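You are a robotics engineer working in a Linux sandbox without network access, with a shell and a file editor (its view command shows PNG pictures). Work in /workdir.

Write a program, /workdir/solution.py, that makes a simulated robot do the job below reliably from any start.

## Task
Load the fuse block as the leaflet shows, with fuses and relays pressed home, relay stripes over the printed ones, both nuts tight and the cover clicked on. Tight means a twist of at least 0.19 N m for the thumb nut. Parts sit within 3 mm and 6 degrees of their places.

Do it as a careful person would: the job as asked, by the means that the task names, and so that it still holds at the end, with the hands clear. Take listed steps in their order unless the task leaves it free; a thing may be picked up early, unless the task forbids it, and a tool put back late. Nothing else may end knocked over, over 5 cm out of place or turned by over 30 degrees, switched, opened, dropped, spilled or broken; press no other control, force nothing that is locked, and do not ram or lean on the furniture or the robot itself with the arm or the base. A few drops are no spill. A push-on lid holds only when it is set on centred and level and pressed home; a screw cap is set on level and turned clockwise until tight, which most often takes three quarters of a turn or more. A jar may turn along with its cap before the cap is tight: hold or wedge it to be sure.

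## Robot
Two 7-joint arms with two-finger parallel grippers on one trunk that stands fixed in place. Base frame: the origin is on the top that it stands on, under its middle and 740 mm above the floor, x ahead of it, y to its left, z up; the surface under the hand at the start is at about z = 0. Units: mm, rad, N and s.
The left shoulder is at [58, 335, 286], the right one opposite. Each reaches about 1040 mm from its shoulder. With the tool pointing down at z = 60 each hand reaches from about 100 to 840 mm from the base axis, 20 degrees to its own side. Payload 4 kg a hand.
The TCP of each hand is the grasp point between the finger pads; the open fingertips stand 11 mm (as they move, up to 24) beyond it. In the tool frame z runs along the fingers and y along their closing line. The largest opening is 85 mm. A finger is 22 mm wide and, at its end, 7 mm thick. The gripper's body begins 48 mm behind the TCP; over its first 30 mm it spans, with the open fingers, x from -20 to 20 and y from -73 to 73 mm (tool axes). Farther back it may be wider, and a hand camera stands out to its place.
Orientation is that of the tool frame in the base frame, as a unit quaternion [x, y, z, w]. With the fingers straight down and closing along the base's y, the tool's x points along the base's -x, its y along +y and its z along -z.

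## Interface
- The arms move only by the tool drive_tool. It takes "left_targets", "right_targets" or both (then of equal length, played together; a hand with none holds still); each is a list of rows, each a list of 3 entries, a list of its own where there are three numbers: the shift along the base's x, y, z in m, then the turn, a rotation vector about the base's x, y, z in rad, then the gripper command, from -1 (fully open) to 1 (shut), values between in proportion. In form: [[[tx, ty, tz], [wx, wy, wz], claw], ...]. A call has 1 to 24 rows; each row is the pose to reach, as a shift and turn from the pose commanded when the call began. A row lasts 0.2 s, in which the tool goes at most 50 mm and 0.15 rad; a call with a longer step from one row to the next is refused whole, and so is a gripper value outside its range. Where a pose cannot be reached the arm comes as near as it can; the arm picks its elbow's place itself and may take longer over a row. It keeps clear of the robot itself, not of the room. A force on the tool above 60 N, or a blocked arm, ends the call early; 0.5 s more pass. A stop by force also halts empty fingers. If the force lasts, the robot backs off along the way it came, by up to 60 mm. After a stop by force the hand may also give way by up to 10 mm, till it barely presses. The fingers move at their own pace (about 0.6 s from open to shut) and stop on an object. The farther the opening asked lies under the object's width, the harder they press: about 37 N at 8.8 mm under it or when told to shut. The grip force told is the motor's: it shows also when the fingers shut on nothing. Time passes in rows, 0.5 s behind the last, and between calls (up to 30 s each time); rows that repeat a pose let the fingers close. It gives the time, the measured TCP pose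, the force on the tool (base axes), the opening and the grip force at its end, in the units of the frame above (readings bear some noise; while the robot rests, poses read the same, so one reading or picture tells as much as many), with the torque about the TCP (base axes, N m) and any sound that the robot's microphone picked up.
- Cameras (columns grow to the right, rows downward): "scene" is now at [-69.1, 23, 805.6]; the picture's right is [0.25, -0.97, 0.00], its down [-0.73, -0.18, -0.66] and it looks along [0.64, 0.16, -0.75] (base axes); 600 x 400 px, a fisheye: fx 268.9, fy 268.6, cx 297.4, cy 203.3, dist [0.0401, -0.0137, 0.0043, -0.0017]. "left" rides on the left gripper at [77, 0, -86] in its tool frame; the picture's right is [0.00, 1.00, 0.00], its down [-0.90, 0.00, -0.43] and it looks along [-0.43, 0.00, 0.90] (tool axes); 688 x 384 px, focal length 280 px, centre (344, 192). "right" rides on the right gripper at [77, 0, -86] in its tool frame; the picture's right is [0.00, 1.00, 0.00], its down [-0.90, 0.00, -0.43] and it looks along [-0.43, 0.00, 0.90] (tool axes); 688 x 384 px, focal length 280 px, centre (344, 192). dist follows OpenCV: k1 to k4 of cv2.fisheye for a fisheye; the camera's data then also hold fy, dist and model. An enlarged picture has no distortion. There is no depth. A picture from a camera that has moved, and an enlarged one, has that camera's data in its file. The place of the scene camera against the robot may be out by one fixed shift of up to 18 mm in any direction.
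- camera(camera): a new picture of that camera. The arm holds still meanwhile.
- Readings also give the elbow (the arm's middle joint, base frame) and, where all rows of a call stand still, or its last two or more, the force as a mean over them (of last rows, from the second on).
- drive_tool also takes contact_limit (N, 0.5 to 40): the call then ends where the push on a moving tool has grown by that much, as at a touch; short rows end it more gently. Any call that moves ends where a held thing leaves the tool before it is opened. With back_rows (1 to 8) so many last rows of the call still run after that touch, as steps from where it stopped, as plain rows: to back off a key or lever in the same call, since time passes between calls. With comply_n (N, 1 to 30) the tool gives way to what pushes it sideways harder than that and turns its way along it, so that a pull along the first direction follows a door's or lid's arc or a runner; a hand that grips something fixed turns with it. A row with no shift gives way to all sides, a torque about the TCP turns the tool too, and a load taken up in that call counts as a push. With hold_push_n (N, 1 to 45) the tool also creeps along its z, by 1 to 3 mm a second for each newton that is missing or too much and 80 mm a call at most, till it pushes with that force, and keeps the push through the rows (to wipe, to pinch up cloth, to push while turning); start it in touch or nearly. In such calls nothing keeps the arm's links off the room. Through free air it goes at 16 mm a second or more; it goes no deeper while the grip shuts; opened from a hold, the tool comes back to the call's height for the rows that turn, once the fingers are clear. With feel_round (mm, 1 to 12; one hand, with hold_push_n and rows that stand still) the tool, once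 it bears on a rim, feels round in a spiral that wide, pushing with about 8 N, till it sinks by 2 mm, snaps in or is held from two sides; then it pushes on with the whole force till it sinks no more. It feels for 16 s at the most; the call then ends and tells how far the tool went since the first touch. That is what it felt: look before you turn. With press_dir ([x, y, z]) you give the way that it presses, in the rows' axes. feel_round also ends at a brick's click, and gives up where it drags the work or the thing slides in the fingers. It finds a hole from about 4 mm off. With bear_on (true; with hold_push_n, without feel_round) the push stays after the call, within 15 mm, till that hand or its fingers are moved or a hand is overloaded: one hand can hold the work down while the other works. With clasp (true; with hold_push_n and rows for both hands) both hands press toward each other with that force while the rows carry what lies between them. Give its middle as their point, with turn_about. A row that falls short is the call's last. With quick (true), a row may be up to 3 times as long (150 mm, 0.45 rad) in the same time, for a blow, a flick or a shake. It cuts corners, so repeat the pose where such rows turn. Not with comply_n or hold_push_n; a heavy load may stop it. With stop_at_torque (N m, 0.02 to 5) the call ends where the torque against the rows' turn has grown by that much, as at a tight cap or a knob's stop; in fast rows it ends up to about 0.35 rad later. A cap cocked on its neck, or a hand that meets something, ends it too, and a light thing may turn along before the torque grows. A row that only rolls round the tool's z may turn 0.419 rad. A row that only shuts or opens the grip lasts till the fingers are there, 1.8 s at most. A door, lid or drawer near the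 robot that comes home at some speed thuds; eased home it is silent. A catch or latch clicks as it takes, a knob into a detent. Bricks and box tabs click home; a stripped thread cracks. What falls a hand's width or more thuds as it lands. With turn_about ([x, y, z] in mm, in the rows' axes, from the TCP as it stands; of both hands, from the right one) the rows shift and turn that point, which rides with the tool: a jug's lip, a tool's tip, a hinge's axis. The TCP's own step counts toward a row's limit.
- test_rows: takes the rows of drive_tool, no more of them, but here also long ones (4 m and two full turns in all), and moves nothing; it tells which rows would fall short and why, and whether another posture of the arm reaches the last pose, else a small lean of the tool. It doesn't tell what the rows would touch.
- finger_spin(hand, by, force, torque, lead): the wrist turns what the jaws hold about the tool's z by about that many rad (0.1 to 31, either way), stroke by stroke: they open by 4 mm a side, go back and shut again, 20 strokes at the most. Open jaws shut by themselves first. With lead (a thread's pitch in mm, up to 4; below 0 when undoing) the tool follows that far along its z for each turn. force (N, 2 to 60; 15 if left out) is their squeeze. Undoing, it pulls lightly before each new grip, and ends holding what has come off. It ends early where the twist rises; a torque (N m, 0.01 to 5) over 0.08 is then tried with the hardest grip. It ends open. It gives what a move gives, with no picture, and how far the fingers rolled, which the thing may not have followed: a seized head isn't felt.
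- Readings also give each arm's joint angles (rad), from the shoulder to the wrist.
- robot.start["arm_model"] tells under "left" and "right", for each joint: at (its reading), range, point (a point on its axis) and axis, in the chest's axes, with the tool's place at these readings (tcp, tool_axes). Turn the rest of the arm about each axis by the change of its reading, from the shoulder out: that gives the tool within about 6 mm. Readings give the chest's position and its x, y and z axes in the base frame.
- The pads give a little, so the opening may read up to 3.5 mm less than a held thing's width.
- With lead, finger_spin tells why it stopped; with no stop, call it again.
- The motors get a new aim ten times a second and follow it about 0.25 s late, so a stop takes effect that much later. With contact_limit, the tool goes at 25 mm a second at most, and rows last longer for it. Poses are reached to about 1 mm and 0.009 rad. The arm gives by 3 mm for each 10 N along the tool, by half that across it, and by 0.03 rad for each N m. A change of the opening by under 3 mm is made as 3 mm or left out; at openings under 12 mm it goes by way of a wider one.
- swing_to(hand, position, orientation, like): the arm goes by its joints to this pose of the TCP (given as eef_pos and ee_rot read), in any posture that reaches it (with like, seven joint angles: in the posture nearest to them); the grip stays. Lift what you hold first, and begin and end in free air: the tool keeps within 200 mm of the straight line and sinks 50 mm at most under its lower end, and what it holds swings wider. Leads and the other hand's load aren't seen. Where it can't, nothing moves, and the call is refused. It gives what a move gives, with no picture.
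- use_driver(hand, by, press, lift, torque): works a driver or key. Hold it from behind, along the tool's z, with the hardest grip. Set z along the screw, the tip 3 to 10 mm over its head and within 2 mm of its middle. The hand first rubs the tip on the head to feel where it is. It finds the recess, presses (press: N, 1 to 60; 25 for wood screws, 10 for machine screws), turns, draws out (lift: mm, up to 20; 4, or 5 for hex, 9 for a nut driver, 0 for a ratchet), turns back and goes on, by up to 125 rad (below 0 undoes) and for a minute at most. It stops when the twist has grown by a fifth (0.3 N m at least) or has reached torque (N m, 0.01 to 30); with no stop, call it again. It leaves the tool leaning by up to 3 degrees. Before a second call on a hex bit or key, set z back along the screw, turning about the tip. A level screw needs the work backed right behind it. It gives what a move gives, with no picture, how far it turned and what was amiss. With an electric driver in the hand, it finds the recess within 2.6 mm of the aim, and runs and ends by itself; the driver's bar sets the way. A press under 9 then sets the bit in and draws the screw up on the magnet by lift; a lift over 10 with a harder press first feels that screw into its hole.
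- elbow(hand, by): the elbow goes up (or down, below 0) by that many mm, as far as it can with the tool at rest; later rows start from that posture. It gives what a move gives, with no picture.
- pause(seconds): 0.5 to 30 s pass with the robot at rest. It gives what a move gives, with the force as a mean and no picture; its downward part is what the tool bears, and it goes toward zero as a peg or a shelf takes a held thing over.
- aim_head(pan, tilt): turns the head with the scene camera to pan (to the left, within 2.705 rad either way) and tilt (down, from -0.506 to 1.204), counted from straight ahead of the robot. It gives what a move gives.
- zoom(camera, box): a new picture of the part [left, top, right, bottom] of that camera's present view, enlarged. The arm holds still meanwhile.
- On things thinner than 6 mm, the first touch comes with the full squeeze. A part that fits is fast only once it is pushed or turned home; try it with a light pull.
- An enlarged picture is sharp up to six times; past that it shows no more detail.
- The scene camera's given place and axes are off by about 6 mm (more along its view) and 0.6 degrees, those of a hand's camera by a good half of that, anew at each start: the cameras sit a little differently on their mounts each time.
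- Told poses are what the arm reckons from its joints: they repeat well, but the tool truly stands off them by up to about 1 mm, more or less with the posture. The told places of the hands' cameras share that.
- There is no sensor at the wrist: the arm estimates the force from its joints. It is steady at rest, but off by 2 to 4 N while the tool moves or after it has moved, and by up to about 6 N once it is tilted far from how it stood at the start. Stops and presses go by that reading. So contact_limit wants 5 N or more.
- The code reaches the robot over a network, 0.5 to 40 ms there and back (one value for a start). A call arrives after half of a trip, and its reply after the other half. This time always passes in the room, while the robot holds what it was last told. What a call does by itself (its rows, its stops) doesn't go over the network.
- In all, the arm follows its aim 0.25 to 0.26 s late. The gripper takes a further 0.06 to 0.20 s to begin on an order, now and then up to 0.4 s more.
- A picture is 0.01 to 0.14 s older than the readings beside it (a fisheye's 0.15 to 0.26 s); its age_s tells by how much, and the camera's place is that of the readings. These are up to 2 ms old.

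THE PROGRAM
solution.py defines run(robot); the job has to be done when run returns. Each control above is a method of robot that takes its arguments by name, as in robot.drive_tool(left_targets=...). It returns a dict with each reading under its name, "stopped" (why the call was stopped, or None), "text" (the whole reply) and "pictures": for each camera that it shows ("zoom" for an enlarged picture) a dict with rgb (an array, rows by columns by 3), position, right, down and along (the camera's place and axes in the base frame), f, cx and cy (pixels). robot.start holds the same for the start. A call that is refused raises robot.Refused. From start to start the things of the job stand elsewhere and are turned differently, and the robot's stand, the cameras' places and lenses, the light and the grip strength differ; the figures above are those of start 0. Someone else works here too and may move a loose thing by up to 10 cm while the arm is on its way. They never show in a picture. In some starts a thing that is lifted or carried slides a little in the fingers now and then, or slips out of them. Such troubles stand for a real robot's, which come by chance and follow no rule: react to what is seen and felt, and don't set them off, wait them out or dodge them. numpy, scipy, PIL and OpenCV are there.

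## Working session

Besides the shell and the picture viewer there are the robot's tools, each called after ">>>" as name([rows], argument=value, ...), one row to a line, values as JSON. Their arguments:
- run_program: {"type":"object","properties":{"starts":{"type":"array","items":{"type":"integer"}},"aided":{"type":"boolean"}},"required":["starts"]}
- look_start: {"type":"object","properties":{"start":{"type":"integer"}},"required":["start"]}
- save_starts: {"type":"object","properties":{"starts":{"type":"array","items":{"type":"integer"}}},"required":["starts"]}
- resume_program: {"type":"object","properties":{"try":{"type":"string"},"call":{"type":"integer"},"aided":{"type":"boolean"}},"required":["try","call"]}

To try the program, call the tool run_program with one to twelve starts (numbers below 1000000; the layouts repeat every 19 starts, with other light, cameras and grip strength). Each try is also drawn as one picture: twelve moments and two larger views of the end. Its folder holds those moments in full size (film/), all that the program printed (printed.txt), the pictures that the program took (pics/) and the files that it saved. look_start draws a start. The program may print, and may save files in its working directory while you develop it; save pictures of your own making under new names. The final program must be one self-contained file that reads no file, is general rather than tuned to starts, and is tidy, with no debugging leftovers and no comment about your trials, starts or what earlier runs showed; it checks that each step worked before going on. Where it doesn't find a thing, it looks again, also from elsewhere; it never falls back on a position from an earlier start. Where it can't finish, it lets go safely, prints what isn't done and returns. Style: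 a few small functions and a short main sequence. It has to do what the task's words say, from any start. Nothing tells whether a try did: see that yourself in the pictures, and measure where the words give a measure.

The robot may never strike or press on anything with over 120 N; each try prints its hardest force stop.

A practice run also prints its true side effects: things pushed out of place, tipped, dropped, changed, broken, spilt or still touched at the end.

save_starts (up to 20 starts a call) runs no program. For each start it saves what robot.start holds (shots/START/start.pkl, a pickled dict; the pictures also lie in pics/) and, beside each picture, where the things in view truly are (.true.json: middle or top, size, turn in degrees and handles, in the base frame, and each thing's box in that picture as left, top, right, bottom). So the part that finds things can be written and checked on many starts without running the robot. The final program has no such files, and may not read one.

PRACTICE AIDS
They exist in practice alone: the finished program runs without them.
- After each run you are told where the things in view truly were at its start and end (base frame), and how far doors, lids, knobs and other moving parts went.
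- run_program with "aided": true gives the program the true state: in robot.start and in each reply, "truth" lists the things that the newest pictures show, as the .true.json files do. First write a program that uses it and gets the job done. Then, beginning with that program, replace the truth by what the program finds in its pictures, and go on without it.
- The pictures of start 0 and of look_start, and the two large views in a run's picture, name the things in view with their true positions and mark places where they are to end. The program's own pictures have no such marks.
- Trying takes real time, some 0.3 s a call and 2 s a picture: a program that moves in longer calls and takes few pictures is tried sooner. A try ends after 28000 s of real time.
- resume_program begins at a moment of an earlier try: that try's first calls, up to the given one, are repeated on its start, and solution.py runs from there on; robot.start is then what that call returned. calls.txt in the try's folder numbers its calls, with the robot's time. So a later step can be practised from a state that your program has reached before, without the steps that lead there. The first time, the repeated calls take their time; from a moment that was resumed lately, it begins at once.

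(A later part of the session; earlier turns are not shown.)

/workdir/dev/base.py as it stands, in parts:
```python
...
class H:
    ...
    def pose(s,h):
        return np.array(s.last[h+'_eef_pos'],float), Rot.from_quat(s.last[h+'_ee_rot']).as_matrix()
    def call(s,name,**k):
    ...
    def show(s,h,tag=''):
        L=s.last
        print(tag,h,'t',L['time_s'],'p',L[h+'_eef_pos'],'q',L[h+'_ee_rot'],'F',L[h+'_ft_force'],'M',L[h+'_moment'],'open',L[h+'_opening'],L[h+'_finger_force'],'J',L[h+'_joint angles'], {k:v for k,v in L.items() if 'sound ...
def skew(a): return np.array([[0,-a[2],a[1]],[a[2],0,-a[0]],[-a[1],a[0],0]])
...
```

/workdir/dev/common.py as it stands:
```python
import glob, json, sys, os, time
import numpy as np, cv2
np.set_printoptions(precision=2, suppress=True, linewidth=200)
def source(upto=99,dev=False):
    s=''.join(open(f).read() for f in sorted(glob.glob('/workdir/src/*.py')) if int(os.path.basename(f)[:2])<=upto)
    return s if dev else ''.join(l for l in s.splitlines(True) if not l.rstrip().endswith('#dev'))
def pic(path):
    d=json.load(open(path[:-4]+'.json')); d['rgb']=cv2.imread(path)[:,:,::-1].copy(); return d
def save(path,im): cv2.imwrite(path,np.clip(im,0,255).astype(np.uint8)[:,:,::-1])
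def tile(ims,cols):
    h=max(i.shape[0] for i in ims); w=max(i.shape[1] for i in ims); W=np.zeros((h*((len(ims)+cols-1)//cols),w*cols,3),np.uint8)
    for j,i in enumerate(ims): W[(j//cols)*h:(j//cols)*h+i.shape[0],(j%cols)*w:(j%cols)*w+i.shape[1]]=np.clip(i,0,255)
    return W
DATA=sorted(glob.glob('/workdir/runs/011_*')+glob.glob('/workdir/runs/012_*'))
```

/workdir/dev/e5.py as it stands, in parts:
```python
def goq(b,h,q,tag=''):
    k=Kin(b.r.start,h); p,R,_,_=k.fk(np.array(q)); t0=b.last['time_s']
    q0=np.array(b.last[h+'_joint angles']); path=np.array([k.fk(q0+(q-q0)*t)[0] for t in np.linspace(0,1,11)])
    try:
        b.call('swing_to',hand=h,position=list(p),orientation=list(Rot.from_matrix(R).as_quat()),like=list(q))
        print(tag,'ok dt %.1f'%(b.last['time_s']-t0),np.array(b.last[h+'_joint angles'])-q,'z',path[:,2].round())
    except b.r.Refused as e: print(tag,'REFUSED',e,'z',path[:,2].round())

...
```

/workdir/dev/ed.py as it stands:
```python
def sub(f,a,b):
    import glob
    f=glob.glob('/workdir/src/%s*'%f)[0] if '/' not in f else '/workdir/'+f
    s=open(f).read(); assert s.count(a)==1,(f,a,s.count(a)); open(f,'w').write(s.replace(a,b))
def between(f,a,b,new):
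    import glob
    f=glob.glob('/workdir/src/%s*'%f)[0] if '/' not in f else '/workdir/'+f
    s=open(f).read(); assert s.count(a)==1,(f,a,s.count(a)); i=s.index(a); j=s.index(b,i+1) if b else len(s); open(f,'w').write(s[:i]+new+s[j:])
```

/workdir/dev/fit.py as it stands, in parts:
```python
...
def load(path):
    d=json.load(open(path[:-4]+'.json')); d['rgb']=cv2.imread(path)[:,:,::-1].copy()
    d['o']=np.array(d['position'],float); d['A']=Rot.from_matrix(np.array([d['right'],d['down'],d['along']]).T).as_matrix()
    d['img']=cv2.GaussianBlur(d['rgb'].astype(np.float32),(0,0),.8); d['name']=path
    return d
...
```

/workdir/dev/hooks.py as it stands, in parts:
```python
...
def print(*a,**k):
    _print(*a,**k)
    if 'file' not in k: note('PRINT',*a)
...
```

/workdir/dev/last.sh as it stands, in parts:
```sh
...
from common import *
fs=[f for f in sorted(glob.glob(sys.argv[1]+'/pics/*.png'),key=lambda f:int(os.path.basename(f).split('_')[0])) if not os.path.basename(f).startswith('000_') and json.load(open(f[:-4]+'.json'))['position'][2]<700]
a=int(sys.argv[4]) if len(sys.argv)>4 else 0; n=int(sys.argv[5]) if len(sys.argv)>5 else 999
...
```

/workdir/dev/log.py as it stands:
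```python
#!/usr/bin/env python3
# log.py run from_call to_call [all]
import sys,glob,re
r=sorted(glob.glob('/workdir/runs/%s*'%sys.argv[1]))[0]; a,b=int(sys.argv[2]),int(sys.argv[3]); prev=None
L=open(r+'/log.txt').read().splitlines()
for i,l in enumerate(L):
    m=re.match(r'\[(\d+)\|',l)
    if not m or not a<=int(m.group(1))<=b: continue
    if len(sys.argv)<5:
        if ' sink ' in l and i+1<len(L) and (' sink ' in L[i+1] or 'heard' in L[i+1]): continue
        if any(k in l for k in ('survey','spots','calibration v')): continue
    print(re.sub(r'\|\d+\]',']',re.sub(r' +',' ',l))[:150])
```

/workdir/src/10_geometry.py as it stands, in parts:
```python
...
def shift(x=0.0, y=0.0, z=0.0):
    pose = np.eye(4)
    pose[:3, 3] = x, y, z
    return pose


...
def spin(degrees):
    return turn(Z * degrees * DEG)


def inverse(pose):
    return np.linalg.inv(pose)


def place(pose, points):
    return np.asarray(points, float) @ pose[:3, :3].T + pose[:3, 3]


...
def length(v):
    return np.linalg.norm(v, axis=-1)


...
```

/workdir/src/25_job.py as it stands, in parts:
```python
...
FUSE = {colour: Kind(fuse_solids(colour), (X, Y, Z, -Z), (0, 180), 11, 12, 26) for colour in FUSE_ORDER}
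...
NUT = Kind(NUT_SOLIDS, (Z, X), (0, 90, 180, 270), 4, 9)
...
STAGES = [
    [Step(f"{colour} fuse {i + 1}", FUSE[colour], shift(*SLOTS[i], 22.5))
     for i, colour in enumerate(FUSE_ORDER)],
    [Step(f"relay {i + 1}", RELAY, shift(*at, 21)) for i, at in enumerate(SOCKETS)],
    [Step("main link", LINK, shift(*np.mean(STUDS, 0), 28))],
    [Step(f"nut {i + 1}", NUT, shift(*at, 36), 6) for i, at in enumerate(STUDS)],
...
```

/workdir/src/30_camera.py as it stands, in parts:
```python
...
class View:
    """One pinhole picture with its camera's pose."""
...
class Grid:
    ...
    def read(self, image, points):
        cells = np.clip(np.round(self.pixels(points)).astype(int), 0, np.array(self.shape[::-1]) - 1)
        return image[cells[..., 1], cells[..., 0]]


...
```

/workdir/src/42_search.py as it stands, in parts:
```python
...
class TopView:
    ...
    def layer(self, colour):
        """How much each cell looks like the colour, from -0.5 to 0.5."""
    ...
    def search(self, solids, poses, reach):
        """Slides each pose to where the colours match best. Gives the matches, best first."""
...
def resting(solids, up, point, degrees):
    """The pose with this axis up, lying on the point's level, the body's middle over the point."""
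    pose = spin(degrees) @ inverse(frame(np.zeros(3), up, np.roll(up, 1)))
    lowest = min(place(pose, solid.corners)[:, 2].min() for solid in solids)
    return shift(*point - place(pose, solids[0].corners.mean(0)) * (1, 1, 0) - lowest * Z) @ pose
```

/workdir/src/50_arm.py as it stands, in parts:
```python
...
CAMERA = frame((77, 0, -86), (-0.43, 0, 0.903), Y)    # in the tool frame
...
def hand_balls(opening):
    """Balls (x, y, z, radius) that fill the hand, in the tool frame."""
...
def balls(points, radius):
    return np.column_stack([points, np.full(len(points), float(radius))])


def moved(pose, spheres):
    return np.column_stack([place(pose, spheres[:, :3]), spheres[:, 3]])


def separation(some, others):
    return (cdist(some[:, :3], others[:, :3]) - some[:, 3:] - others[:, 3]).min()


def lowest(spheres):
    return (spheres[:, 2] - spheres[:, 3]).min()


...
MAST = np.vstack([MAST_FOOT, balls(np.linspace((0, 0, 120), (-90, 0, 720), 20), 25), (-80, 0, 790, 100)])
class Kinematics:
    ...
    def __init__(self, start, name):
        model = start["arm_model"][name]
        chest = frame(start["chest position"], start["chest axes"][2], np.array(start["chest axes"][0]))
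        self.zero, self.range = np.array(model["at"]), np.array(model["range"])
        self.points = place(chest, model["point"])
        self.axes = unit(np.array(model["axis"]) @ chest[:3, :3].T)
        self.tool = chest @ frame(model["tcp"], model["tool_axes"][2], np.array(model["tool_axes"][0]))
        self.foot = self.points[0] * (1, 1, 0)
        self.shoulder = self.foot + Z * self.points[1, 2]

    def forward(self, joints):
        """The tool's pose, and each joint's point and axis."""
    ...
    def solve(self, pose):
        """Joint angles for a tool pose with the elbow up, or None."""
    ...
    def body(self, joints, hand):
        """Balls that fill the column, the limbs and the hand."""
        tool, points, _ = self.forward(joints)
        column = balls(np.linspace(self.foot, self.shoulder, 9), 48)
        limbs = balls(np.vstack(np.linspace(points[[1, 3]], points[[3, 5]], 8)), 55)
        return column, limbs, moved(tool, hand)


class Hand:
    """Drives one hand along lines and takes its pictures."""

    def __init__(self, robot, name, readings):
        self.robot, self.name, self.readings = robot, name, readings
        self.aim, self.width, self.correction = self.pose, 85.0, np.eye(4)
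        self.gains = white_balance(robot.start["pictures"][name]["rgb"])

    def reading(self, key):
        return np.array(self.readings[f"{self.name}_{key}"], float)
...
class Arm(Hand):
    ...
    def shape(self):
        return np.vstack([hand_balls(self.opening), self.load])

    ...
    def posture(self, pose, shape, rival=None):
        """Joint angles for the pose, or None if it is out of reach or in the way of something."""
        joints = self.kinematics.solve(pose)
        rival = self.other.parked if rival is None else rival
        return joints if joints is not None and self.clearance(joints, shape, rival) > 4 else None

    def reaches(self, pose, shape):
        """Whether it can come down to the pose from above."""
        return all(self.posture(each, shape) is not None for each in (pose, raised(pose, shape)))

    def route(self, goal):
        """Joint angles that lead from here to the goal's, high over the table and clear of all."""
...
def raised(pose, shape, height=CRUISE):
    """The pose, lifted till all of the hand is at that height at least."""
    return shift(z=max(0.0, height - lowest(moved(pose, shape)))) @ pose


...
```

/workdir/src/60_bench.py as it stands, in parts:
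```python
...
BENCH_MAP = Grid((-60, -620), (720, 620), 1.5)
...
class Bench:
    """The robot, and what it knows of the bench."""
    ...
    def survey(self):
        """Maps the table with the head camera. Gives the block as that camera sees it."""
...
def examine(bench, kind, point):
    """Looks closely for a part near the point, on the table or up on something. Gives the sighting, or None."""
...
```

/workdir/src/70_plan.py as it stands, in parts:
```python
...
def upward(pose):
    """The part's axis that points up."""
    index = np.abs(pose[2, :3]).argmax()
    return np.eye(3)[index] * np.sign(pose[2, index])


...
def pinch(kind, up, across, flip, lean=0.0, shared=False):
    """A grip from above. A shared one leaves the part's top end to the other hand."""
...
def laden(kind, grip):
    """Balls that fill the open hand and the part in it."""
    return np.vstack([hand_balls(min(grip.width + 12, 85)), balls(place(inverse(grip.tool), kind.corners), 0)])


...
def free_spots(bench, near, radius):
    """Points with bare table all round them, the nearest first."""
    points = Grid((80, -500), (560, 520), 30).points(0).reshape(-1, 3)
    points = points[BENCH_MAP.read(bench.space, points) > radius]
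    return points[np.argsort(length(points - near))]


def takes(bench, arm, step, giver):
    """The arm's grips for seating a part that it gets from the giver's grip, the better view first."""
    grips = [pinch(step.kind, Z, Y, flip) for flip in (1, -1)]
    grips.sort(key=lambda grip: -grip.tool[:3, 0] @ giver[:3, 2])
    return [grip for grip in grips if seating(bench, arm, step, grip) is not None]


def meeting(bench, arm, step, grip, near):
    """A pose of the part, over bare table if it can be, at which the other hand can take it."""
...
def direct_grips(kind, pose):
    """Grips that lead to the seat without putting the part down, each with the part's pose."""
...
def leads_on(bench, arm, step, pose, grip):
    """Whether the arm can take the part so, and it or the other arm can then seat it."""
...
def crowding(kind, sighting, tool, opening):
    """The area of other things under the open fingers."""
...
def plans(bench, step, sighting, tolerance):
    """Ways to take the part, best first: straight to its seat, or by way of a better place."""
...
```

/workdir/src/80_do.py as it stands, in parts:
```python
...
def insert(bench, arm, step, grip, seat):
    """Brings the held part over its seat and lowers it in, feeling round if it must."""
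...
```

```bash
cd /workdir; cat > dev/off.py <<'E'
import sys,pickle,re; sys.path.insert(0,'/workdir/dev')
from common import *
import builtins
exec(source(dev=True))
def note(*a): print(*[round(x,2) if isinstance(x,float) else x for x in a])
def note_survey(*a): pass
def note_call(*a): pass
def note_plan(*a): pass
def note_block(*a): pass
def note_fit(tag,kind,pose,view,q,*more,screens=()): print(tag,'q',round(q,2),place(pose,kind.middle).round(1),upward(pose),*more)
def rundir(r): return sorted(glob.glob('/workdir/runs/%s*'%r))[0]
def callpics(r):
    """call number -> picture path"""
    d=rundir(r); calls=[l.split() for l in open(d+'/calls.txt')]; nums=[int(c[0]) for c in calls if c[-1] in('zoom','camera')]
    fs=sorted([f for f in glob.glob(d+'/pics/*.png') if not os.path.basename(f).startswith('000')],key=lambda f:int(os.path.basename(f).split('_')[0]))
    assert len(fs)==len(nums),(len(fs),len(nums)); return dict(zip(nums,fs))
class Fake:
    class Refused(Exception): pass
    def __init__(s,r):
        s.dir=rundir(r); s.layout=int(s.dir.split('start')[-1])%19
        s.start=pickle.load(open('/workdir/shots/%d/start.pkl'%s.layout,'rb')); s.pics=callpics(r); s.queue=[]
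        s.start['pictures']={n:pic(s.dir+'/pics/000_%s.png'%n) for n in('scene','left','right')}
    def aim_head(s,**k): pass
    def camera(s,**k): return {'pictures':{'scene':pic(s.pics[2])}}
    def zoom(s,**k):
        p=pic(s.pics[s.queue.pop(0)]); p['position']=np.array(p['position']); return {'pictures':{'zoom':p}}
def put(arm,joints,opening=85.):
    p=arm.kinematics.forward(joints)[0]; n=arm.name
    arm.readings.update({n+'_eef_pos':p[:3,3],n+'_ee_rot':Rotation.from_matrix(p[:3,:3]).as_quat(),n+'_joint angles':joints,n+'_opening':opening}); arm.aim=p
ALL=[s for st in STAGES for s in st]
def bench_at(r,call,seated=0):
    f=Fake(r); b=Bench(f); b.park=lambda:None
    for a in b.arms: put(a,a.parked)
    L=open(f.dir+'/log.txt').read()
    m=re.search(r'calibrated .*\] \[([^\]]*)\]\n',L); b.offset=np.array(m.group(1).split(),float)
    m=re.search(r'\[%d\|\d+\] survey d\d+ \[([^\]]*)\]'%call,L); v=np.array(m.group(1).split(),float); b.block=shift(*v[:3])@spin(v[5])
    b.seated=ALL[:seated]; ks=sorted(k for k in f.pics if k<=call+0)
    return f,b
E
python3 - <<'E'
import sys; sys.path.insert(0,'dev')
from off import *
p=callpics('028_start6'); print([(k,os.path.basename(v)) for k,v in p.items() if 1070<k<1095 or k<15])
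E
head -5 runs/028_start6/log.txt; grep calibrated runs/028_start6/log.txt
```

```text
[(2, '002_scene.png'), (7, '008_zoom.png'), (8, '009_zoom.png'), (12, '014_zoom.png'), (1072, '1143_zoom.png'), (1077, '1148_zoom.png'), (1078, '1149_zoom.png'), (1082, '1153_zoom.png'), (1089, '1160_zoom.png'), (1094, '1165_zoom.png')]
[8|11] survey d001 [337.2  -0.1   0.   -0.   -0.  -94.5] cpu 2.95
[12|20] calibration view left 0.89
[15|26] calibration view left 0.9
[18|34] calibration view left 0.87
[21|37] calibration view left 0.93
[40|81] calibrated [array([337.81,   9.8 ,   0.  ]), array([340.37,  10.34,   0.  ])] [ 1.88 10.13 -9.36]
```

```bash
cd /workdir; PYTHONPATH=dev python3 - <<'E'
from ed import *
sub('dev/off.py',"""    b.seated=ALL[:seated]; ks=sorted(k for k in f.pics if k<=call+0)
    return f,b
""","""    b.seated=ALL[:seated] if isinstance(seated,int) else [ALL[i] for i in seated]
    k=max(k for k in f.pics if k<=call and k-1 in f.pics); f.queue=[k-1,k]; b.survey()
    f.later=sorted(j for j in f.pics if j>k)
    return f,b
def sighting_at(f,b,kind,n,point):
    \"\"\"examine with the n-th picture after the survey\"\"\"
    p=pic(f.pics[f.later[n]]); arm=b.arms[0]
    best=min(b.arms,key=lambda a:abs(length(np.array(point)-a.kinematics.foot)-380))
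    v=View(p,best.gains); tool=v.told@inverse(CAMERA); j=best.kinematics.solve(tool)
    if j is not None: put(best,j)
    g=globals(); old=g['look_at']; g['look_at']=lambda *a:(best,v)
    try: return examine(b,kind,np.array(point,float))
    finally: g['look_at']=old
""")
E
cat > /tmp/a.py <<'E'
import sys; sys.path.insert(0,'dev')
from off import *
f,b=bench_at('028_start6',1080,13)
print(b.arms[0].wall,len(b.arms[0].room))
s=sighting_at(f,b,NUT,0,(195,-80,0)); st=ALL[13]
save('pics/m.png',tile([np.rot90(b.top.rgb*(.35+.65*b.top.seen[...,None]))[:,::-1]*1.,cv2.resize(np.rot90(s.top.rgb*(.35+.65*(s.top.layer('bare')>=.01)[...,None]))[:,::-1].copy(),None,fx=3,fy=3)],2))
for pose,grip in direct_grips(NUT,s.pose): print([crowding(NUT,s,pose@grip.tool,grip.width+2*m) for m in (6,3)],[leads_on(b,a,st,pose,grip) for a in b.arms])
grip=pinch(NUT,Z,Y,1,15); arm=b.arms[1]; shape=laden(NUT,grip); t=time.time()
pts=free_spots(b,s.pose[:3,3],50)[:120:2]; print(len(pts),pts[:5])
for point in pts[:6]:
  for angle in (0,90):
    spot=resting(NUT.solids,Z,point,angle); low=np.array([ball[:3] for ball in moved(spot @ grip.tool, shape) if ball[2] - ball[3] < 50])
    print(point,BENCH_MAP.read(b.space, low).min(),arm.reaches(spot@grip.tool,shape),[leads_on(b,a,st,*e) for a in b.arms for e in direct_grips(NUT,spot)])
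E
python3 /tmp/a.py
```

```text
708.5 1404
examine q 0.99 [199.  -89.4   7. ] [0. 0. 1.] 303.1141662597656 0.8412827 0
[np.float64(0.0), np.float64(0.0)] [False, False]
[np.float64(0.0), np.float64(0.0)] [False, False]
[np.float64(0.0), np.float64(0.0)] [False, False]
[np.float64(0.0), np.float64(0.0)] [False, False]
60 [[ 170. -140.    0.]
 [ 140. -140.    0.]
 [ 200.   10.    0.]
 [ 170.   10.    0.]
 [ 110. -170.    0.]]
[ 170. -140.    0.] 13.756201 True [False, False, False, False, False, False, False, False]
[ 170. -140.    0.] 15.1887 True [False, False, False, False, False, False, False, False]
[ 140. -140.    0.] 27.891602 False [False, False, False, False, False, False, False, False]
[ 140. -140.    0.] 34.1904 True [False, False, False, False, False, False, False, False]
[200.  10.   0.] 40.11 True [False, False, False, False, False, False, False, False]
[200.  10.   0.] 40.11 True [False, False, False, False, False, False, False, False]
[170.  10.   0.] 46.945946 True [False, False, False, False, False, False, False, False]
[170.  10.   0.] 34.811848 True [False, False, False, False, False, False, False, False]
[ 110. -170.    0.] 35.622902 False [False, False, False, False, False, False, False, False]
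[ 110. -170.    0.] 58.73252 False [False, False, False, False, False, False, False, False]
[  80. -140.    0.] 10.0275 False [False, False, False, False, False, False, False, False]
[  80. -140.    0.] 34.1904 False [False, False, False, False, False, False, False, False]
```

View /workdir/pics/m.png

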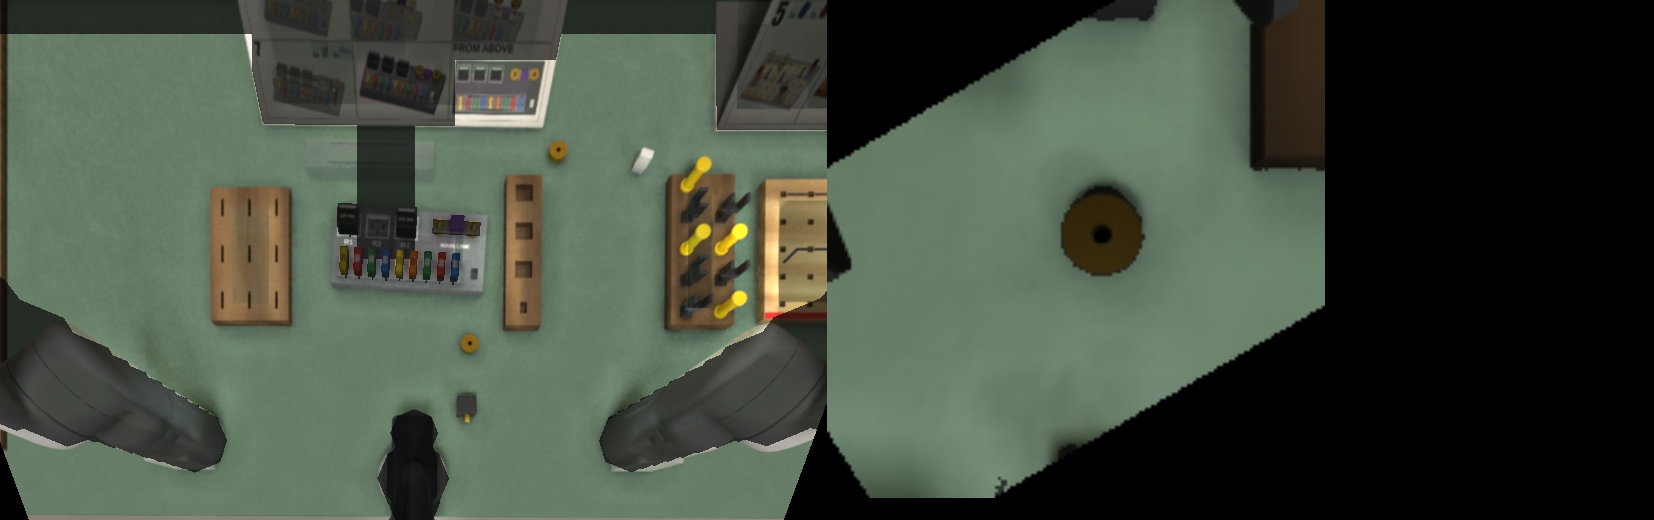

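```bash
cd /workdir; dev/log.py 028_start7 185 200; dev/log.py 028_start3 363 375;  dev/log.py 028_start6 590 602; dev/log.py 028_start1 95 107; cat > /tmp/a.py <<'E'
import sys; sys.path.insert(0,'dev')
from off import *
def diag(arm,j,shape,rival):
    column, limbs, hand = arm.kinematics.body(j, shape); oc,ol,oh=arm.other.kinematics.body(rival, hand_balls(85))
    own=np.vstack([limbs,hand]); return dict(mast=separation(own,MAST),room=separation(own,arm.room),col=separation(own,oc),limb=separation(own,ol),hand=separation(own,oh),own=separation(hand,column),low=lowest(hand))
for r,c,n,k,pt in (('028_start7',185,3,'blue',None),('028_start3',363,4,'yellow',None),('028_start6',590,8,'blue',None)):
    f,b=bench_at(r,c,n); L=open(f.dir+'/log.txt').read(); L=L[L.index('[%d|'%c):]
    pt=np.array(re.search(r'examine.* at \[([^\]]*)\]',L).group(1).split(),float)*(1,1,0)
    s=sighting_at(f,b,FUSE[k],0,pt); st=ALL[n]; p=next(plans(b,st,s,15)); arm=p.arm
    for a in b.arms: put(a,a.parked)
    arm.load=balls(place(inverse(p.grip.tool),st.kind.corners),0); put(arm,arm.joints,9)
    j0=arm.kinematics.solve(raised(p.pose@p.grip.tool,arm.shape)); put(arm,j0,9)
    m=meeting(b,arm,st,p.grip,arm.pose[:3,3]); j1=arm.kinematics.solve(raised(m@p.grip.tool,arm.shape))
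    print(r,arm.name,j0,j1,m[:3,3])
    for t in np.linspace(0,1,7): print('  ',{k:round(v) for k,v in diag(arm,j0+(j1-j0)*t,arm.shape,arm.other.joints).items()})
    try:
        arm.route(j1); put(arm,j1,9); tk=arm.other; take=[t for t in takes(b,tk,st,p.grip.tool) if tk.posture(m@t.tool,hand_balls(t.width+14),arm.joints) is not None][0]
        j2=tk.kinematics.solve(raised(m@shift(z=45)@take.tool,tk.shape)); print('taker',tk.joints,j2)
        for t in np.linspace(0,1,9): print('  ',{k:round(v) for k,v in diag(tk,tk.joints+(j2-tk.joints)*t,tk.shape,arm.joints).items()})
        tk.route(j2)
    except Trouble as t: print(t)
E
python3 /tmp/a.py
```

```text
[188] examine d027 q 0.96 at [184.4 294.2 4.6] up [1. 0. 0.] 495.52 0.89009655 0
[188] PLAN blue fuse 4 right w 30.0 m 6 z [-0. -0. -1.] landing None
[195] pick d028 q 0.86 at [186.3 295.8 4.8] up [1. 0. 0.] 1 [ 1. -0. -0.]
[199] PRINT blue fuse 4 no clear way
[367] examine d054 q 0.99 at [139.8 189.3 4.6] up [1. 0. 0.] 449.61 0.8070527 0
[367] PLAN yellow fuse 5 right w 30.0 m 6 z [ 0. 0. -1.] landing None
[370] pick d055 q 0.81 at [140.2 189.6 4.7] up [1. 0. 0.] 1 [ 1. 0. -0.]
[374] PRINT yellow fuse 5 no clear way
[594] examine d103 q 0.97 at [171.2 279.5 4.6] up [1. 0. 0.] 466.0 0.8669754 0
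[594] PLAN blue fuse 9 right w 30.0 m 6 z [ 0. -0. -1.] landing None
[597] pick d104 q 0.87 at [171.1 279.8 4.8] up [1. 0. 0.] 1 [ 1. 0. -0.]
[601] PRINT blue fuse 9 no clear way
[99] examine d011 q 0.99 at [128.9 160. 4.6] up [1. 0. 0.] 395.1 0.7061014 0
[99] PLAN red fuse 2 right w 30.0 m 6 z [-0. -0. -1.] landing None
[102] pick d012 q 0.92 at [128.8 159.9 4.8] up [1. 0. 0.] 1 [1. 0. 0.]
[106] PRINT red fuse 2 no clear way
examine q 0.89 [182.7 294.1   4.6] [1. 0. 0.] 457.85546875 0.82802325 0
028_start7 right [ 1.36  0.9   0.    1.02 -0.    1.22 -2.34] [ 1.14  0.72  0.    1.73 -1.72  0.3  -1.1 ] [260. 340. 130.]
   {'mast': 110, 'room': 110, 'col': 35, 'limb': 33, 'hand': 178, 'own': 491, 'low': 105}
   {'mast': 122, 'room': 122, 'col': 3, 'limb': 16, 'hand': 191, 'own': 486, 'low': 101}
   {'mast': 133, 'room': 133, 'col': -21, 'limb': 3, 'hand': 206, 'own': 485, 'low': 112}
   {'mast': 144, 'room': 144, 'col': -17, 'limb': 9, 'hand': 205, 'own': 486, 'low': 129}
   {'mast': 155, 'room': 155, 'col': 5, 'limb': 36, 'hand': 190, 'own': 469, 'low': 141}
   {'mast': 166, 'room': 166, 'col': 46, 'limb': 70, 'hand': 191, 'own': 446, 'low': 139}
   {'mast': 176, 'room': 176, 'col': 98, 'limb': 124, 'hand': 221, 'own': 418, 'low': 121}
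no clear way
examine q 0.88 [137.8 189.3   4.6] [1. 0. 0.] 464.47076416015625 0.83455354 0
028_start3 right [ 1.4   0.66  0.    1.52 -0.    0.96 -2.18] [ 1.22  0.75  0.    1.67 -1.68  0.25 -1.2 ] [230. 370. 130.]
   {'mast': 106, 'room': 106, 'col': 61, 'limb': 66, 'hand': 287, 'own': 388, 'low': 105}
   {'mast': 115, 'room': 115, 'col': 32, 'limb': 39, 'hand': 285, 'own': 399, 'low': 101}
   {'mast': 125, 'room': 125, 'col': -7, 'limb': 12, 'hand': 280, 'own': 415, 'low': 108}
   {'mast': 134, 'room': 134, 'col': -39, 'limb': -1, 'hand': 261, 'own': 435, 'low': 120}
   {'mast': 142, 'room': 142, 'col': -11, 'limb': 12, 'hand': 228, 'own': 438, 'low': 129}
   {'mast': 149, 'room': 149, 'col': 19, 'limb': 50, 'hand': 203, 'own': 438, 'low': 131}
   {'mast': 156, 'room': 156, 'col': 62, 'limb': 94, 'hand': 197, 'own': 436, 'low': 121}
no clear way
examine q 0.9 [173.2 277.6   4.6] [1. 0. 0.] 422.9334411621094 0.7635555 0
028_start6 right [ 1.38  0.85  0.    1.13  0.    1.16 -2.96] [ 1.11  0.78  0.    1.58 -1.43  0.32 -1.38] [290. 370. 130.]
   {'mast': 107, 'room': 107, 'col': 32, 'limb': 27, 'hand': 201, 'own': 451, 'low': 105}
   {'mast': 120, 'room': 120, 'col': 12, 'limb': 33, 'hand': 206, 'own': 462, 'low': 97}
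   {'mast': 132, 'room': 132, 'col': -1, 'limb': 31, 'hand': 211, 'own': 472, 'low': 103}
   {'mast': 145, 'room': 145, 'col': 0, 'limb': 38, 'hand': 194, 'own': 481, 'low': 113}
   {'mast': 157, 'room': 157, 'col': 25, 'limb': 54, 'hand': 177, 'own': 482, 'low': 123}
   {'mast': 167, 'room': 167, 'col': 69, 'limb': 91, 'hand': 174, 'own': 472, 'low': 127}
   {'mast': 177, 'room': 177, 'col': 121, 'limb': 143, 'hand': 193, 'own': 458, 'low': 121}
taker [-0.77  0.07  0.    1.75  0.    1.33  1.27] [-0.94  0.5   0.    2.   -0.44  1.35 -0.37]
   {'mast': 240, 'room': 240, 'col': 561, 'limb': 198, 'hand': 133, 'own': 229, 'low': 313}
   {'mast': 261, 'room': 261, 'col': 561, 'limb': 198, 'hand': 133, 'own': 224, 'low': 282}
   {'mast': 263, 'room': 263, 'col': 561, 'limb': 198, 'hand': 134, 'own': 223, 'low': 254}
   {'mast': 263, 'room': 263, 'col': 561, 'limb': 198, 'hand': 132, 'own': 220, 'low': 230}
   {'mast': 263, 'room': 263, 'col': 561, 'limb': 198, 'hand': 121, 'own': 207, 'low': 211}
   {'mast': 263, 'room': 263, 'col': 561, 'limb': 199, 'hand': 113, 'own': 198, 'low': 196}
   {'mast': 263, 'room': 263, 'col': 560, 'limb': 200, 'hand': 100, 'own': 188, 'low': 186}
   {'mast': 263, 'room': 263, 'col': 560, 'limb': 201, 'hand': 87, 'own': 168, 'low': 181}
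   {'mast': 263, 'room': 263, 'col': 560, 'limb': 202, 'hand': 73, 'own': 153, 'low': 174}
```

```bash
cd /workdir; dev/log.py 028_start1 217 305; echo; dev/log.py 028_start6 255 415
```

```text
[220] examine d030 q 0.99 at [490. 243.3 4.6] up [1. 0. 0.] 501.64 0.8863611 0
[220] PLAN blue fuse 4 left w 30.0 m 6 z [ 0. -0. -1.] landing None
[223] pick d031 q 0.8 at [490. 243.2 4.7] up [1. 0. 0.] 1 [ 1. -0. -0.]
[227] call left drive_tool stopped in row 6 (left hand): the held thing left the tool; the commanded pose is now the measured one
[227] PRINT blue fuse 4 stopped in row 6 (left hand): the held thing left the tool; the comman
[236] examine d033 q 0.99 at [327.7 311.6 4.6] up [1. 0. 0.] 494.56 0.871696 0
[236] PLAN blue fuse 4 right w 30.0 m 6 z [ 0. 0. -1.] landing None
[242] pick d034 q 0.96 at [329.8 311.7 4.7] up [1. 0. 0.] 1 [1. 0. 0.]
[254] in hand d035 q 0.87 at [259.5 377.9 138.1] up [0. 0. 1.] [ 0.3 -0.4 1.1 0.9 0.8 0.2]
[268] block d036 q 0.97 [-0. -1. 0.5 0.2 0.1 -0.4]
[268] in hand d037 q 0.82 at [289.6 -25.8 80. ] up [0. 0. 1.] [-1. 0.6 -0.3 0.5 -0.7 0.2]
[271] call left drive_tool stopped in row 12 (left hand): CONTACT
[272] touch 7.27 [-0.11 -0.12 4.77] [-1.4 2.7 11.9]
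[275] pressed False [ 1.96 0.57 -3.81] [-2.8 2.4 21.8]
[278] block d038 q 0.98 [ 0.2 -0.7 -0.4 0.2 0. 0.2]
[278] seated d039 q 0.75 at [288.8 -25.2 36.8] up [0. 0. 1.] [ 0. 0. 3.6 -0. -0. 0. ]
[281] call left drive_tool stopped in row 5 (left hand): CONTACT
[285] block d040 q 0.95 [-0. 0.1 0.2 0.1 0. 0. ]
[285] seated d041 q 0.74 at [288.8 -25.2 36.5] up [0. 0. 1.] [ 0. 0. 3.1 -0. -0. 0. ]
[285] PRINT blue fuse 4 the part is not home
[297] block d043 q 0.98 [ 0.1 -1.4 0. 0.1 0.1 -0.4]
[297] seated d044 q 0.69 at [288.7 -25.1 36.3] up [0. 0. 1.] [ 0. 0. 3.1 0. -0. 0. ]
[300] call left drive_tool stopped in row 9 (left hand): CONTACT
[304] block d045 q 0.97 [-0. -0. 0.3 0.1 0.1 0. ]
[304] seated d046 q 0.72 at [288.7 -25.1 36.5] up [0. 0. 1.] [ 0. 0. 3. -0. -0. 0.]
[304] PRINT blue fuse 4 the part is not home

[268] block d038 q 0.99 [ 0.2 -0.6 0.1 0.2 0.2 0.4]
[268] in hand d039 q 0.81 at [308.9 39.2 80.1] up [0. 0. 1.] [-1.7 1. -0.2 -0.1 0.7 -0. ]
[271] call left drive_tool stopped in row 12 (left hand): CONTACT
[272] touch 6.84 [ 0.52 -0.03 4.74] [-1.5 2.3 12.2]
[275] pressed False [ 0.25 1.27 -2.57] [-3.9 1.6 21.6]
[278] block d040 q 0.97 [-0.3 -0.1 -0. 0.2 0.1 0. ]
[278] seated d041 q 0.68 at [309. 40.2 37. ] up [0. 0. 1.] [-0. 0. 3.6 -0. -0. 0. ]
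[281] call left drive_tool stopped in row 5 (left hand): CONTACT
[285] block d042 q 0.97 [ 0.3 -0.1 -0. 0.2 0.2 0. ]
[285] seated d043 q 0.67 at [308.8 39.8 36.3] up [0. 0. 1.] [ 0. 0. 3.1 -0. -0. 0. ]
[285] PRINT blue fuse 4 the part is not home
[297] block d045 q 0.98 [ 0.3 -1. 0.1 0.2 0.2 0.5]
[297] seated d046 q 0.72 at [308.8 40.2 36.4] up [0. 0. 1.] [ 0. 0. 3. -0. -0. 0.]
[300] call left drive_tool stopped in row 9 (left hand): CONTACT
[301] call left drive_tool heard: snap
[304] block d047 q 0.97 [0.3 0. 0.1 0.2 0.2 0. ]
[304] seated d048 q 0.66 at [308.8 39.9 33.7] up [0. 0. 1.] [ 0. 0. 0.3 -0. -0. -0. ]
[314] examine d050 q 0.99 at [110.1 -83.1 4.6] up [1. 0. 0.] 482.65 0.8752466 0
[314] PLAN yellow fuse 5 left w 30.0 m 6 z [ 0. -0. -1.] landing None
[317] pick d051 q 0.86 at [109.9 -83. 4.6] up [1. 0. 0.] 1 [ 1. -0. -0.]
[328] in hand d052 q 0.71 at [ 531.2 -301.3 137. ] up [0. 0. 1.] [-3. -1.4 2.4 -0.5 1.2 -0.2]
[343] block d053 q 0.97 [-0.7 1.4 0.3 0.2 -0.1 -0. ]
[343] in hand d054 q 0.67 at [310. 23.8 80.4] up [0. 0. 1.] [-2.7 1.4 -0.6 -0.1 -0.2 0. ]
[346] call right drive_tool stopped in row 7 (right hand): CONTACT
[347] touch 17.92 [ 0.13 0.27 17.92] [-0.6 0. 12.3]
[348] block d055 q 0.97 [ 0.2 -0. -0.3 0.2 0. 0. ]
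[348] in hand d056 q 0.92 at [309.6 17.6 45.4] up [0. 0. 1.] [ 3.9 -0.4 -0. -0.2 1.3 -0.3]
[351] call right drive_tool stopped in row 3 (right hand): CONTACT
[352] touch 11.72 [ 0.18 0.37 11.72] [-1.7 0.3 12.2]
[353] call right drive_tool the right tool went since the first touch: [1.1, 1.9, -9.2] | stopped in row 2 (right hand): it sank and bears again, or i
[353] felt [0.98 2.57 2.42] [0.3 2.1 0.6]
[356] pressed False [-4.33 -0.2 1.41] [-3.5 -1.1 21. ]
[359] block d057 q 0.97 [0.4 0. 0.5 0.1 0.1 0.2]
[359] seated d058 q 0.57 at [309.9 20.7 37.3] up [0. 0. 1.] [ 0. 0. 3.7 0. 0. -0. ]
[362] call right drive_tool stopped in row 5 (right hand): CONTACT
[366] block d059 q 0.98 [-0. 0.1 -0.2 0.2 0.1 -0. ]
[366] seated d060 q 0.54 at [309.9 20.7 36.4] up [0. 0. 1.] [ 0. 0. 3.1 -0. 0. 0. ]
[366] PRINT yellow fuse 5 the part is not home
[378] block d062 q 0.98 [-0.6 1.2 0.1 0.1 -0.1 -0.1]
[378] seated d063 q 0.59 at [310. 20.8 36.3] up [0. 0. 1.] [-0. 0. 3. -0. 0. 0.]
[381] call right drive_tool stopped in row 8 (right hand): CONTACT
[385] block d064 q 0.97 [ 0.2 -0.1 0.5 0. 0. 0.1]
[385] seated d065 q 0.55 at [309.8 20.6 36.4] up [0. 0. 1.] [ 0. 0. 2.7 0. 0. -0. ]
[385] PRINT yellow fuse 5 the part is not home
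[397] block d067 q 0.98 [-0.5 1.3 0.2 0.2 -0.2 -0. ]
[397] seated d068 q 0.52 at [310. 20.7 36.7] up [0. 0. 1.] [ 0. 0. 3.4 -0. 0. 0. ]
[400] call right drive_tool stopped in row 9 (right hand): CONTACT
[401] call right drive_tool heard: snap
[404] block d069 q 0.97 [-0. -0.1 0.1 0.1 0. 0.1]
[404] seated d070 q 0.83 at [309.9 20.7 33.1] up [0. 0. 1.] [-0. 0.1 -0.3 -0. -0. 0. ]
[414] examine d072 q 0.98 at [120.1 136.9 4.6] up [1. 0. 0.] 441.13 0.7862601 0
[414] PLAN orange fuse 6 right w 30.0 m 6 z [ 0. 0. -1.] landing None
```

```bash
cd /workdir; python3 - <<'E'
import re
for s in (1,3,6,7):
    L=open(f'runs/028_start{s}/log.txt').read().splitlines(); cur=None; out=[]
    for l in L:
        l=re.sub(r' +',' ',l)
        if 'PLAN' in l:
            if cur and len(out)>1 and 'fuse' in cur and 'puller' not in cur: print(s,cur,'|',' '.join(out))
            cur=' '.join(l.split()[2:5]); out=[]
        elif ' touch ' in l and 'call' not in l: out.append('T'+l.split('touch')[1].split(']')[0]+']')
        elif 'pressed' in l: out.append('P'+l.split('pressed')[1].replace('False','F').replace('True','T'))
        elif 'snap' in l: out.append('snap@'+l.split('|')[0][1:])
        elif 'seated' in l: out.append('S'+l.split('[')[-1].split()[2])
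        elif 'felt' in l: out.append('felt')
E
```

```text
1 yellow fuse 1 | T 3.86 [-0.05 0.34 3.16] snap@86 P T [-0.05 0.7 -5.25] [-2.3 1.4 17.4] S-0.9
1 red fuse 2 | T 5.99 [0.57 0.22 3.19] snap@163 P T [-0.16 0.98 -6.47] [-1.8 0.3 18.2] S-1.1
1 green fuse 3 | T 7.25 [0.89 0.52 4.65] snap@208 P T [-2.82 -1.06 -0.79] [-2.8 -1.4 15.2] S-2.1
1 blue fuse 4 | T 7.27 [-0.11 -0.12 4.77] P F [ 1.96 0.57 -3.81] [-2.8 2.4 21.8] S3.6 S3.1 S3.1 S3. S2.9 S3.1 S3.2 S2.8
1 yellow fuse 5 | T 8.07 [0.76 0.18 4.07] snap@393 P T [-3.08 -1.49 -3.9 ] [-3.7 -2.7 23. ] S-0.3
1 orange fuse 6 | T 8.1 [0.37 0. 5.8 ] snap@438 P T [-1.29 -1.58 -0.62] [-0.7 -0.6 13.4] S-1.5
1 green fuse 7 | T 6.46 [ 0.44 -0.22 4.36] snap@492 P T [ 0.42 1.3 -4.32] [-2.2 3.1 23.1] S-1.2
1 red fuse 8 | T 3.58 [ 0.37 -0.18 3.08] snap@569 P T [ 0.03 0.73 -6.66] [-1.3 2.2 15.5] S-0.6
1 blue fuse 9 | T 4.92 [0.84 0.25 4.42] snap@599 P T [-2.06 -1.17 -0.11] [-2.1 -1.7 15. ] S-1.3
3 yellow fuse 1 | T 8.51 [0.53 0.34 5.51] snap@106 P T [ 0.81 0.25 -0.97] [-0.6 -5.3 22.5] S-0.6
3 red fuse 2 | T 7.61 [0.72 0.17 5.01] snap@170 P T [0.66 0.29 0.79] [ 0.5 -6.3 15.5] S-0.3
3 green fuse 3 | T 5.46 [ 0.79 -0.29 4.36] snap@290 P T [ 1.28 -0.71 -0.02] [-2.2 2.3 14.8] S0.2
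3 blue fuse 4 | T 5.42 [0.24 0.46 4.92] snap@354 P T [0.5 0.34 0.2 ] [ 2.3 -1.6 12.6] S0.9
3 orange fuse 6 | T 4.45 [0.49 0.35 3.45] snap@568 P T [ 1.4 -0.08 -0.07] [-1.4 -5.5 18.2] S0.
3 green fuse 7 | T 6.1 [0.73 0.04 3.6 ] snap@634 P T [ 0.96 -0.2 -1.18] [-1.2 -4.3 17.5] S-0.4
3 red fuse 8 | T 9.81 [ 0.71 -0.59 5.71] snap@679 P T [ 2.23 -0.79 0.55] [-2.8 1.1 13.6] S-0.8
3 blue fuse 9 | T 4.27 [0.41 0.24 3.07] snap@724 P T [ 1.7 -0.99 -1.63] [-2. 5.1 17. ] S-0.9
6 yellow fuse 1 | T 8.18 [0.24 0.21 4.68] snap@105 P T [-4.38 -1.19 -6.45] [-4.2 -2.2 16.5] S0.1
6 red fuse 2 | T 7.59 [ 0.38 -0.11 4.39] snap@151 P T [-3.26 -0.43 -5.58] [-3.4 -4.2 23.8] S-0.7
6 green fuse 3 | T 10.8 [0.4 0.13 8.9 ] T 9.39 [0.02 0.64 8.49] felt snap@201 P T [-0.65 -0.44 -1.49] [ 3.9 0.2 16.9] S-1.2
6 blue fuse 4 | T 6.84 [ 0.52 -0.03 4.74] P F [ 0.25 1.27 -2.57] [-3.9 1.6 21.6] S3.6 S3.1 S3. snap@301 S0.3
6 yellow fuse 5 | T 17.92 [ 0.13 0.27 17.92] T 11.72 [ 0.18 0.37 11.72] felt P F [-4.33 -0.2 1.41] [-3.5 -1.1 21. ] S3.7 S3.1 S3. S2.7 S3.4 snap@401 S-0.3
6 orange fuse 6 | T 7.11 [0.3 0.03 5.11] P F [-0.12 1.28 -3.73] [-4.5 1. 19.9] S3.3 snap@457 S-0.8
6 green fuse 7 | T 13.57 [-0.08 0.49 13.47] T 4.49 [ 0.56 -0.86 4.49] snap@513 P T [-2.52 -1.1 1.6 ] [-1.2 0.9 14. ] S-0.1
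6 red fuse 8 | T 5.55 [0.89 0.53 4.85] snap@556 P T [-1.85 -0.75 -0.46] [ 0.2 1. 12.3] S0.1
6 blue fuse 9 | T 7.47 [0.04 0.61 4.97] snap@705 P T [-2.32 -1.01 -1.75] [-3.9 0. 21.4] S-1.4
7 yellow fuse 1 | T 6.17 [0.77 0.11 3.57] snap@80 P T [-2.59 -1.05 -4.8 ] [-3.2 -1.8 18.2] S-0.6
7 red fuse 2 | T 7.4 [0.61 0.58 4.4 ] snap@131 P T [-1.58 -1. -0.09] [-2.1 -3.9 16. ] S-1.6
7 green fuse 3 | T 7.33 [ 0.47 -0.04 4.13] snap@176 P T [-1.35 -1.19 -0.96] [-1.8 -3.1 15.1] S-1.4
7 blue fuse 4 | T 5.93 [ 0.63 -0.31 4.93] snap@252 P T [-1.75 0.5 0.23] [-3.5 3.3 17.1] S-0.7
7 yellow fuse 5 | T 8.42 [0.41 0.02 5.32] snap@361 P T [-1.54 0.57 -0.58] [-1.6 1.6 13.9] S-0.1
7 orange fuse 6 | T 4.95 [0.47 0.35 2.15] snap@413 P T [-0.31 0.46 -2.72] [-2.6 5.2 18. ] S-1.1
7 green fuse 7 | T 6.64 [ 0.33 -0.08 3.24] snap@470 P T [-0.88 -0.99 -1.26] [ 0.3 -2.1 16.7] S-0.8
7 red fuse 8 | T 6.03 [0.46 0.09 3.13] snap@528 P T [-0.63 -1.03 -0.89] [-1.7 -3. 17.6] S0.5
7 blue fuse 9 | T 6.42 [ 0.74 -0.32 4.62] snap@571 P T [-0.08 -1.2 -0.7 ] [-1.5 -0.5 12.6] S-1.1
```

```bash
cd /workdir; ls runs/028_start1/d03[6-9]* runs/028_start1/d04[0-1]*; python3 - <<'E'
import sys; sys.path.insert(0,'dev')
from common import *
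fs=[glob.glob('runs/028_start1/d039*')[0],glob.glob('runs/028_start1/d041*')[0],glob.glob('runs/028_start6/d043*')[0],glob.glob('runs/028_start6/d048*')[0],glob.glob('runs/028_start6/d060*')[0],glob.glob('runs/028_start6/d070*')[0]]
ims=[]
for f in fs:
    im=cv2.imread(f)[:,:,::-1]; h,w=im.shape[:2]; ims.append(cv2.resize(im[h//2-130:h//2+130,w//2-130:w//2+130],None,fx=1.8,fy=1.8))
save('pics/m.png',tile(ims,3))
E
```

```text
runs/028_start1/d036_block.jpg
runs/028_start1/d037_inhand.jpg
runs/028_start1/d038_block.jpg
runs/028_start1/d039_seated.jpg
runs/028_start1/d040_block.jpg
runs/028_start1/d041_seated.jpg
```

View /workdir/pics/m.png

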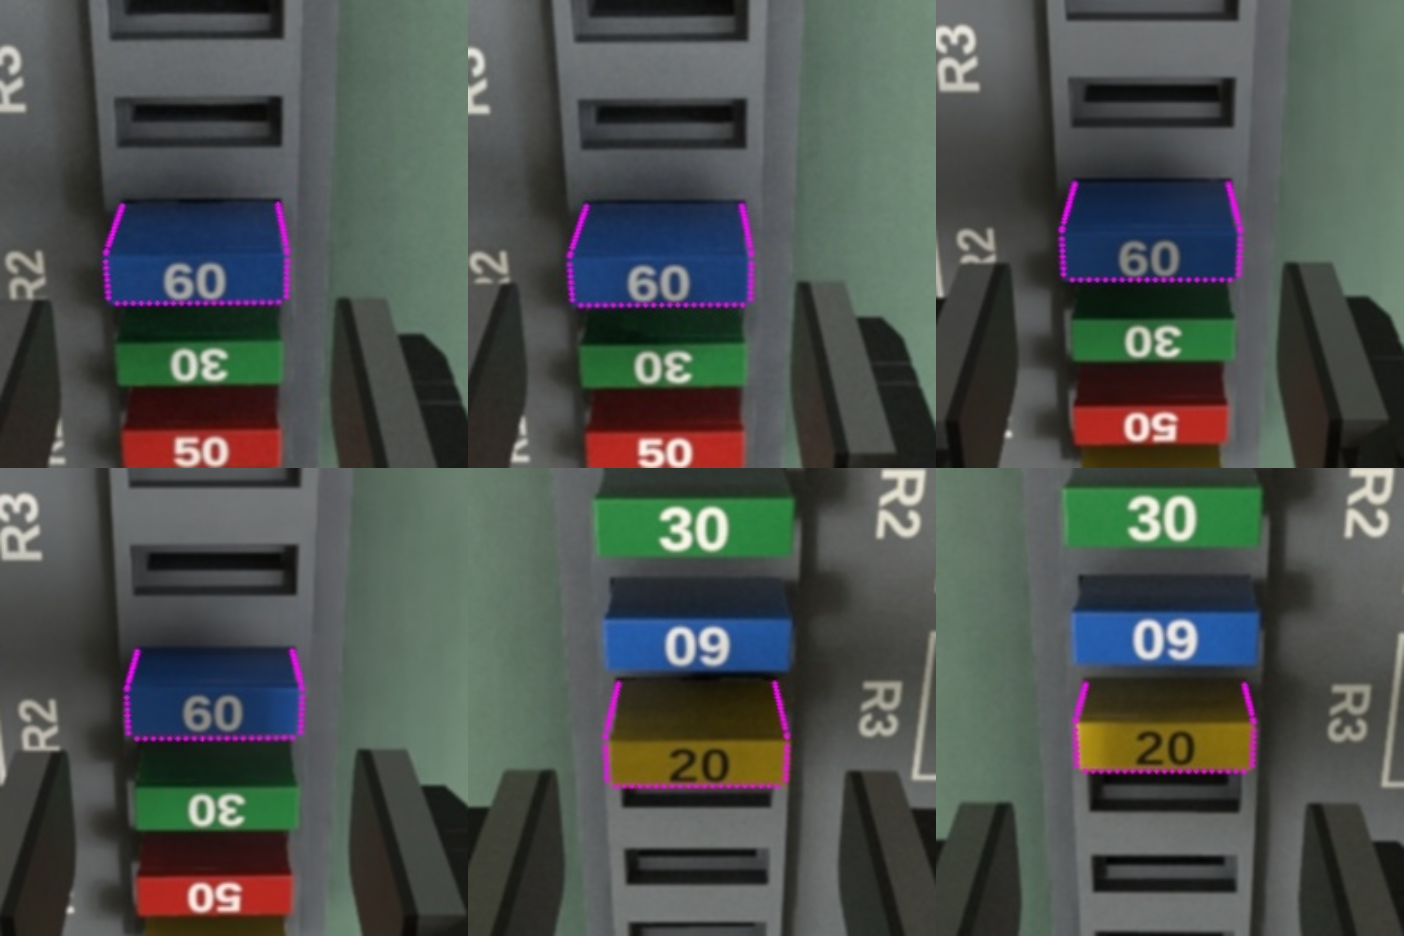

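```bash
cd /workdir; cat dev/y3.py | head -40; sed -n '272,286p' runs/028_start1/calls.txt; grep -n "calibrated" runs/028_start1/log.txt
```

```text
def fetch(b,step):
    for _ in range(4):
        b.survey()
        plan=next((p for s in islice(sightings(b,step.kind),3) for p in plans(b,step,s,15) if p.landing is None),None)
        arm,grip=plan.arm,plan.grip
        try:
            pick(b,step.kind,plan)
            if upward(plan.pose)[2]<1: arm,grip=arm.other,hand_over(b,arm,step,grip)
            return arm,grip
        except Trouble as t: print(t); let_go(b)
def probe(b,step,offs,final):
    arm,grip=fetch(b,step); kind=step.kind
    seat=step.seat@spin(seating(b,arm,step,grip)); hover=shift(z=18)
    arm.travel(shift(z=45)@b.block@seat@grip.tool)
    sight_seat(b,arm,step,arm.pose@inverse(grip.tool))
    for o in offs+[(0,0)]:
        arm.line(hover@b.block@seat@grip.tool)
        old=b.block; view=sight_seat(b,arm,step,arm.pose@inverse(grip.tool))
        g=inverse(grip.tool); now=inverse(arm.pose)@in_hand(arm,kind,grip,view,arm.fingers())
        goal=b.block@shift(*o)@seat@grip.tool
        arm.line(hover@goal)
        arm.sink(goal,np.arange(17,-3,-2.),5)
        d=inverse(b.block@step.seat)@arm.pose@inverse(grip.tool)
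        print(o,'at',d[:3,3].round(1),'F',arm.reading('ft_force'),'| block moved',_short(inverse(old)@b.block)[[0,1,2,5]],'inhand',_short(grip.tool@now)[[0,1,2,4]])
        if o!=(0,0) : arm.line(shift(z=18)@goal,step=4)
    final(b,arm,goal)
    release(arm,grip.width); sight_seat(b,arm,step,b.block@step.seat); arm.park()
def hard(b,arm,goal):
    h=(arm.aim-goal)[2,3]
    for k in range(16):
        h-=2; r=arm.play([shift(z=h)@goal])
        print('press',round(h,1),(arm.pose-goal)[:3,3].round(1),arm.reading('ft_force'),'click' in r['text'] or 'snap' in r['text'])
        if arm.reading('ft_force')[2]>48 or 'click' in r['text'] or 'snap' in r['text']: break
    arm.line(shift(z=(arm.pose-goal)[2,3])@goal)
def run(robot):
    b=Bench(_Count(robot)); b.calibrate()
    offs=[(x,0) for x in (.7,-.7,1.4,-1.4,2.1,-2.1,3,-3,5)]+[(0,y) for y in (.7,-.7,1.4,-1.4,2.1,-2.1,3)]
    probe(b,STAGES[1][1],offs,hard)
    probe(b,STAGES[0][0],offs,hard)
    b.survey()
272 467.1 s drive_tool
273 468.0 s drive_tool
274 470.5 s drive_tool
275 471.4 s drive_tool
276 473.3 s drive_tool
277 474.4 s drive_tool
278 474.4 s zoom
279 476.1 s drive_tool
280 476.8 s drive_tool
281 478.3 s drive_tool
282 479.2 s drive_tool
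283 479.9 s drive_tool
284 481.4 s drive_tool
285 481.4 s zoom
286 482.9 s drive_tool
10:[40|82] calibrated [array([322.07, -55.31,   0.  ]), array([323.53, -55.02,   0.  ])] [ -7.1  -11.68  10.47]
```

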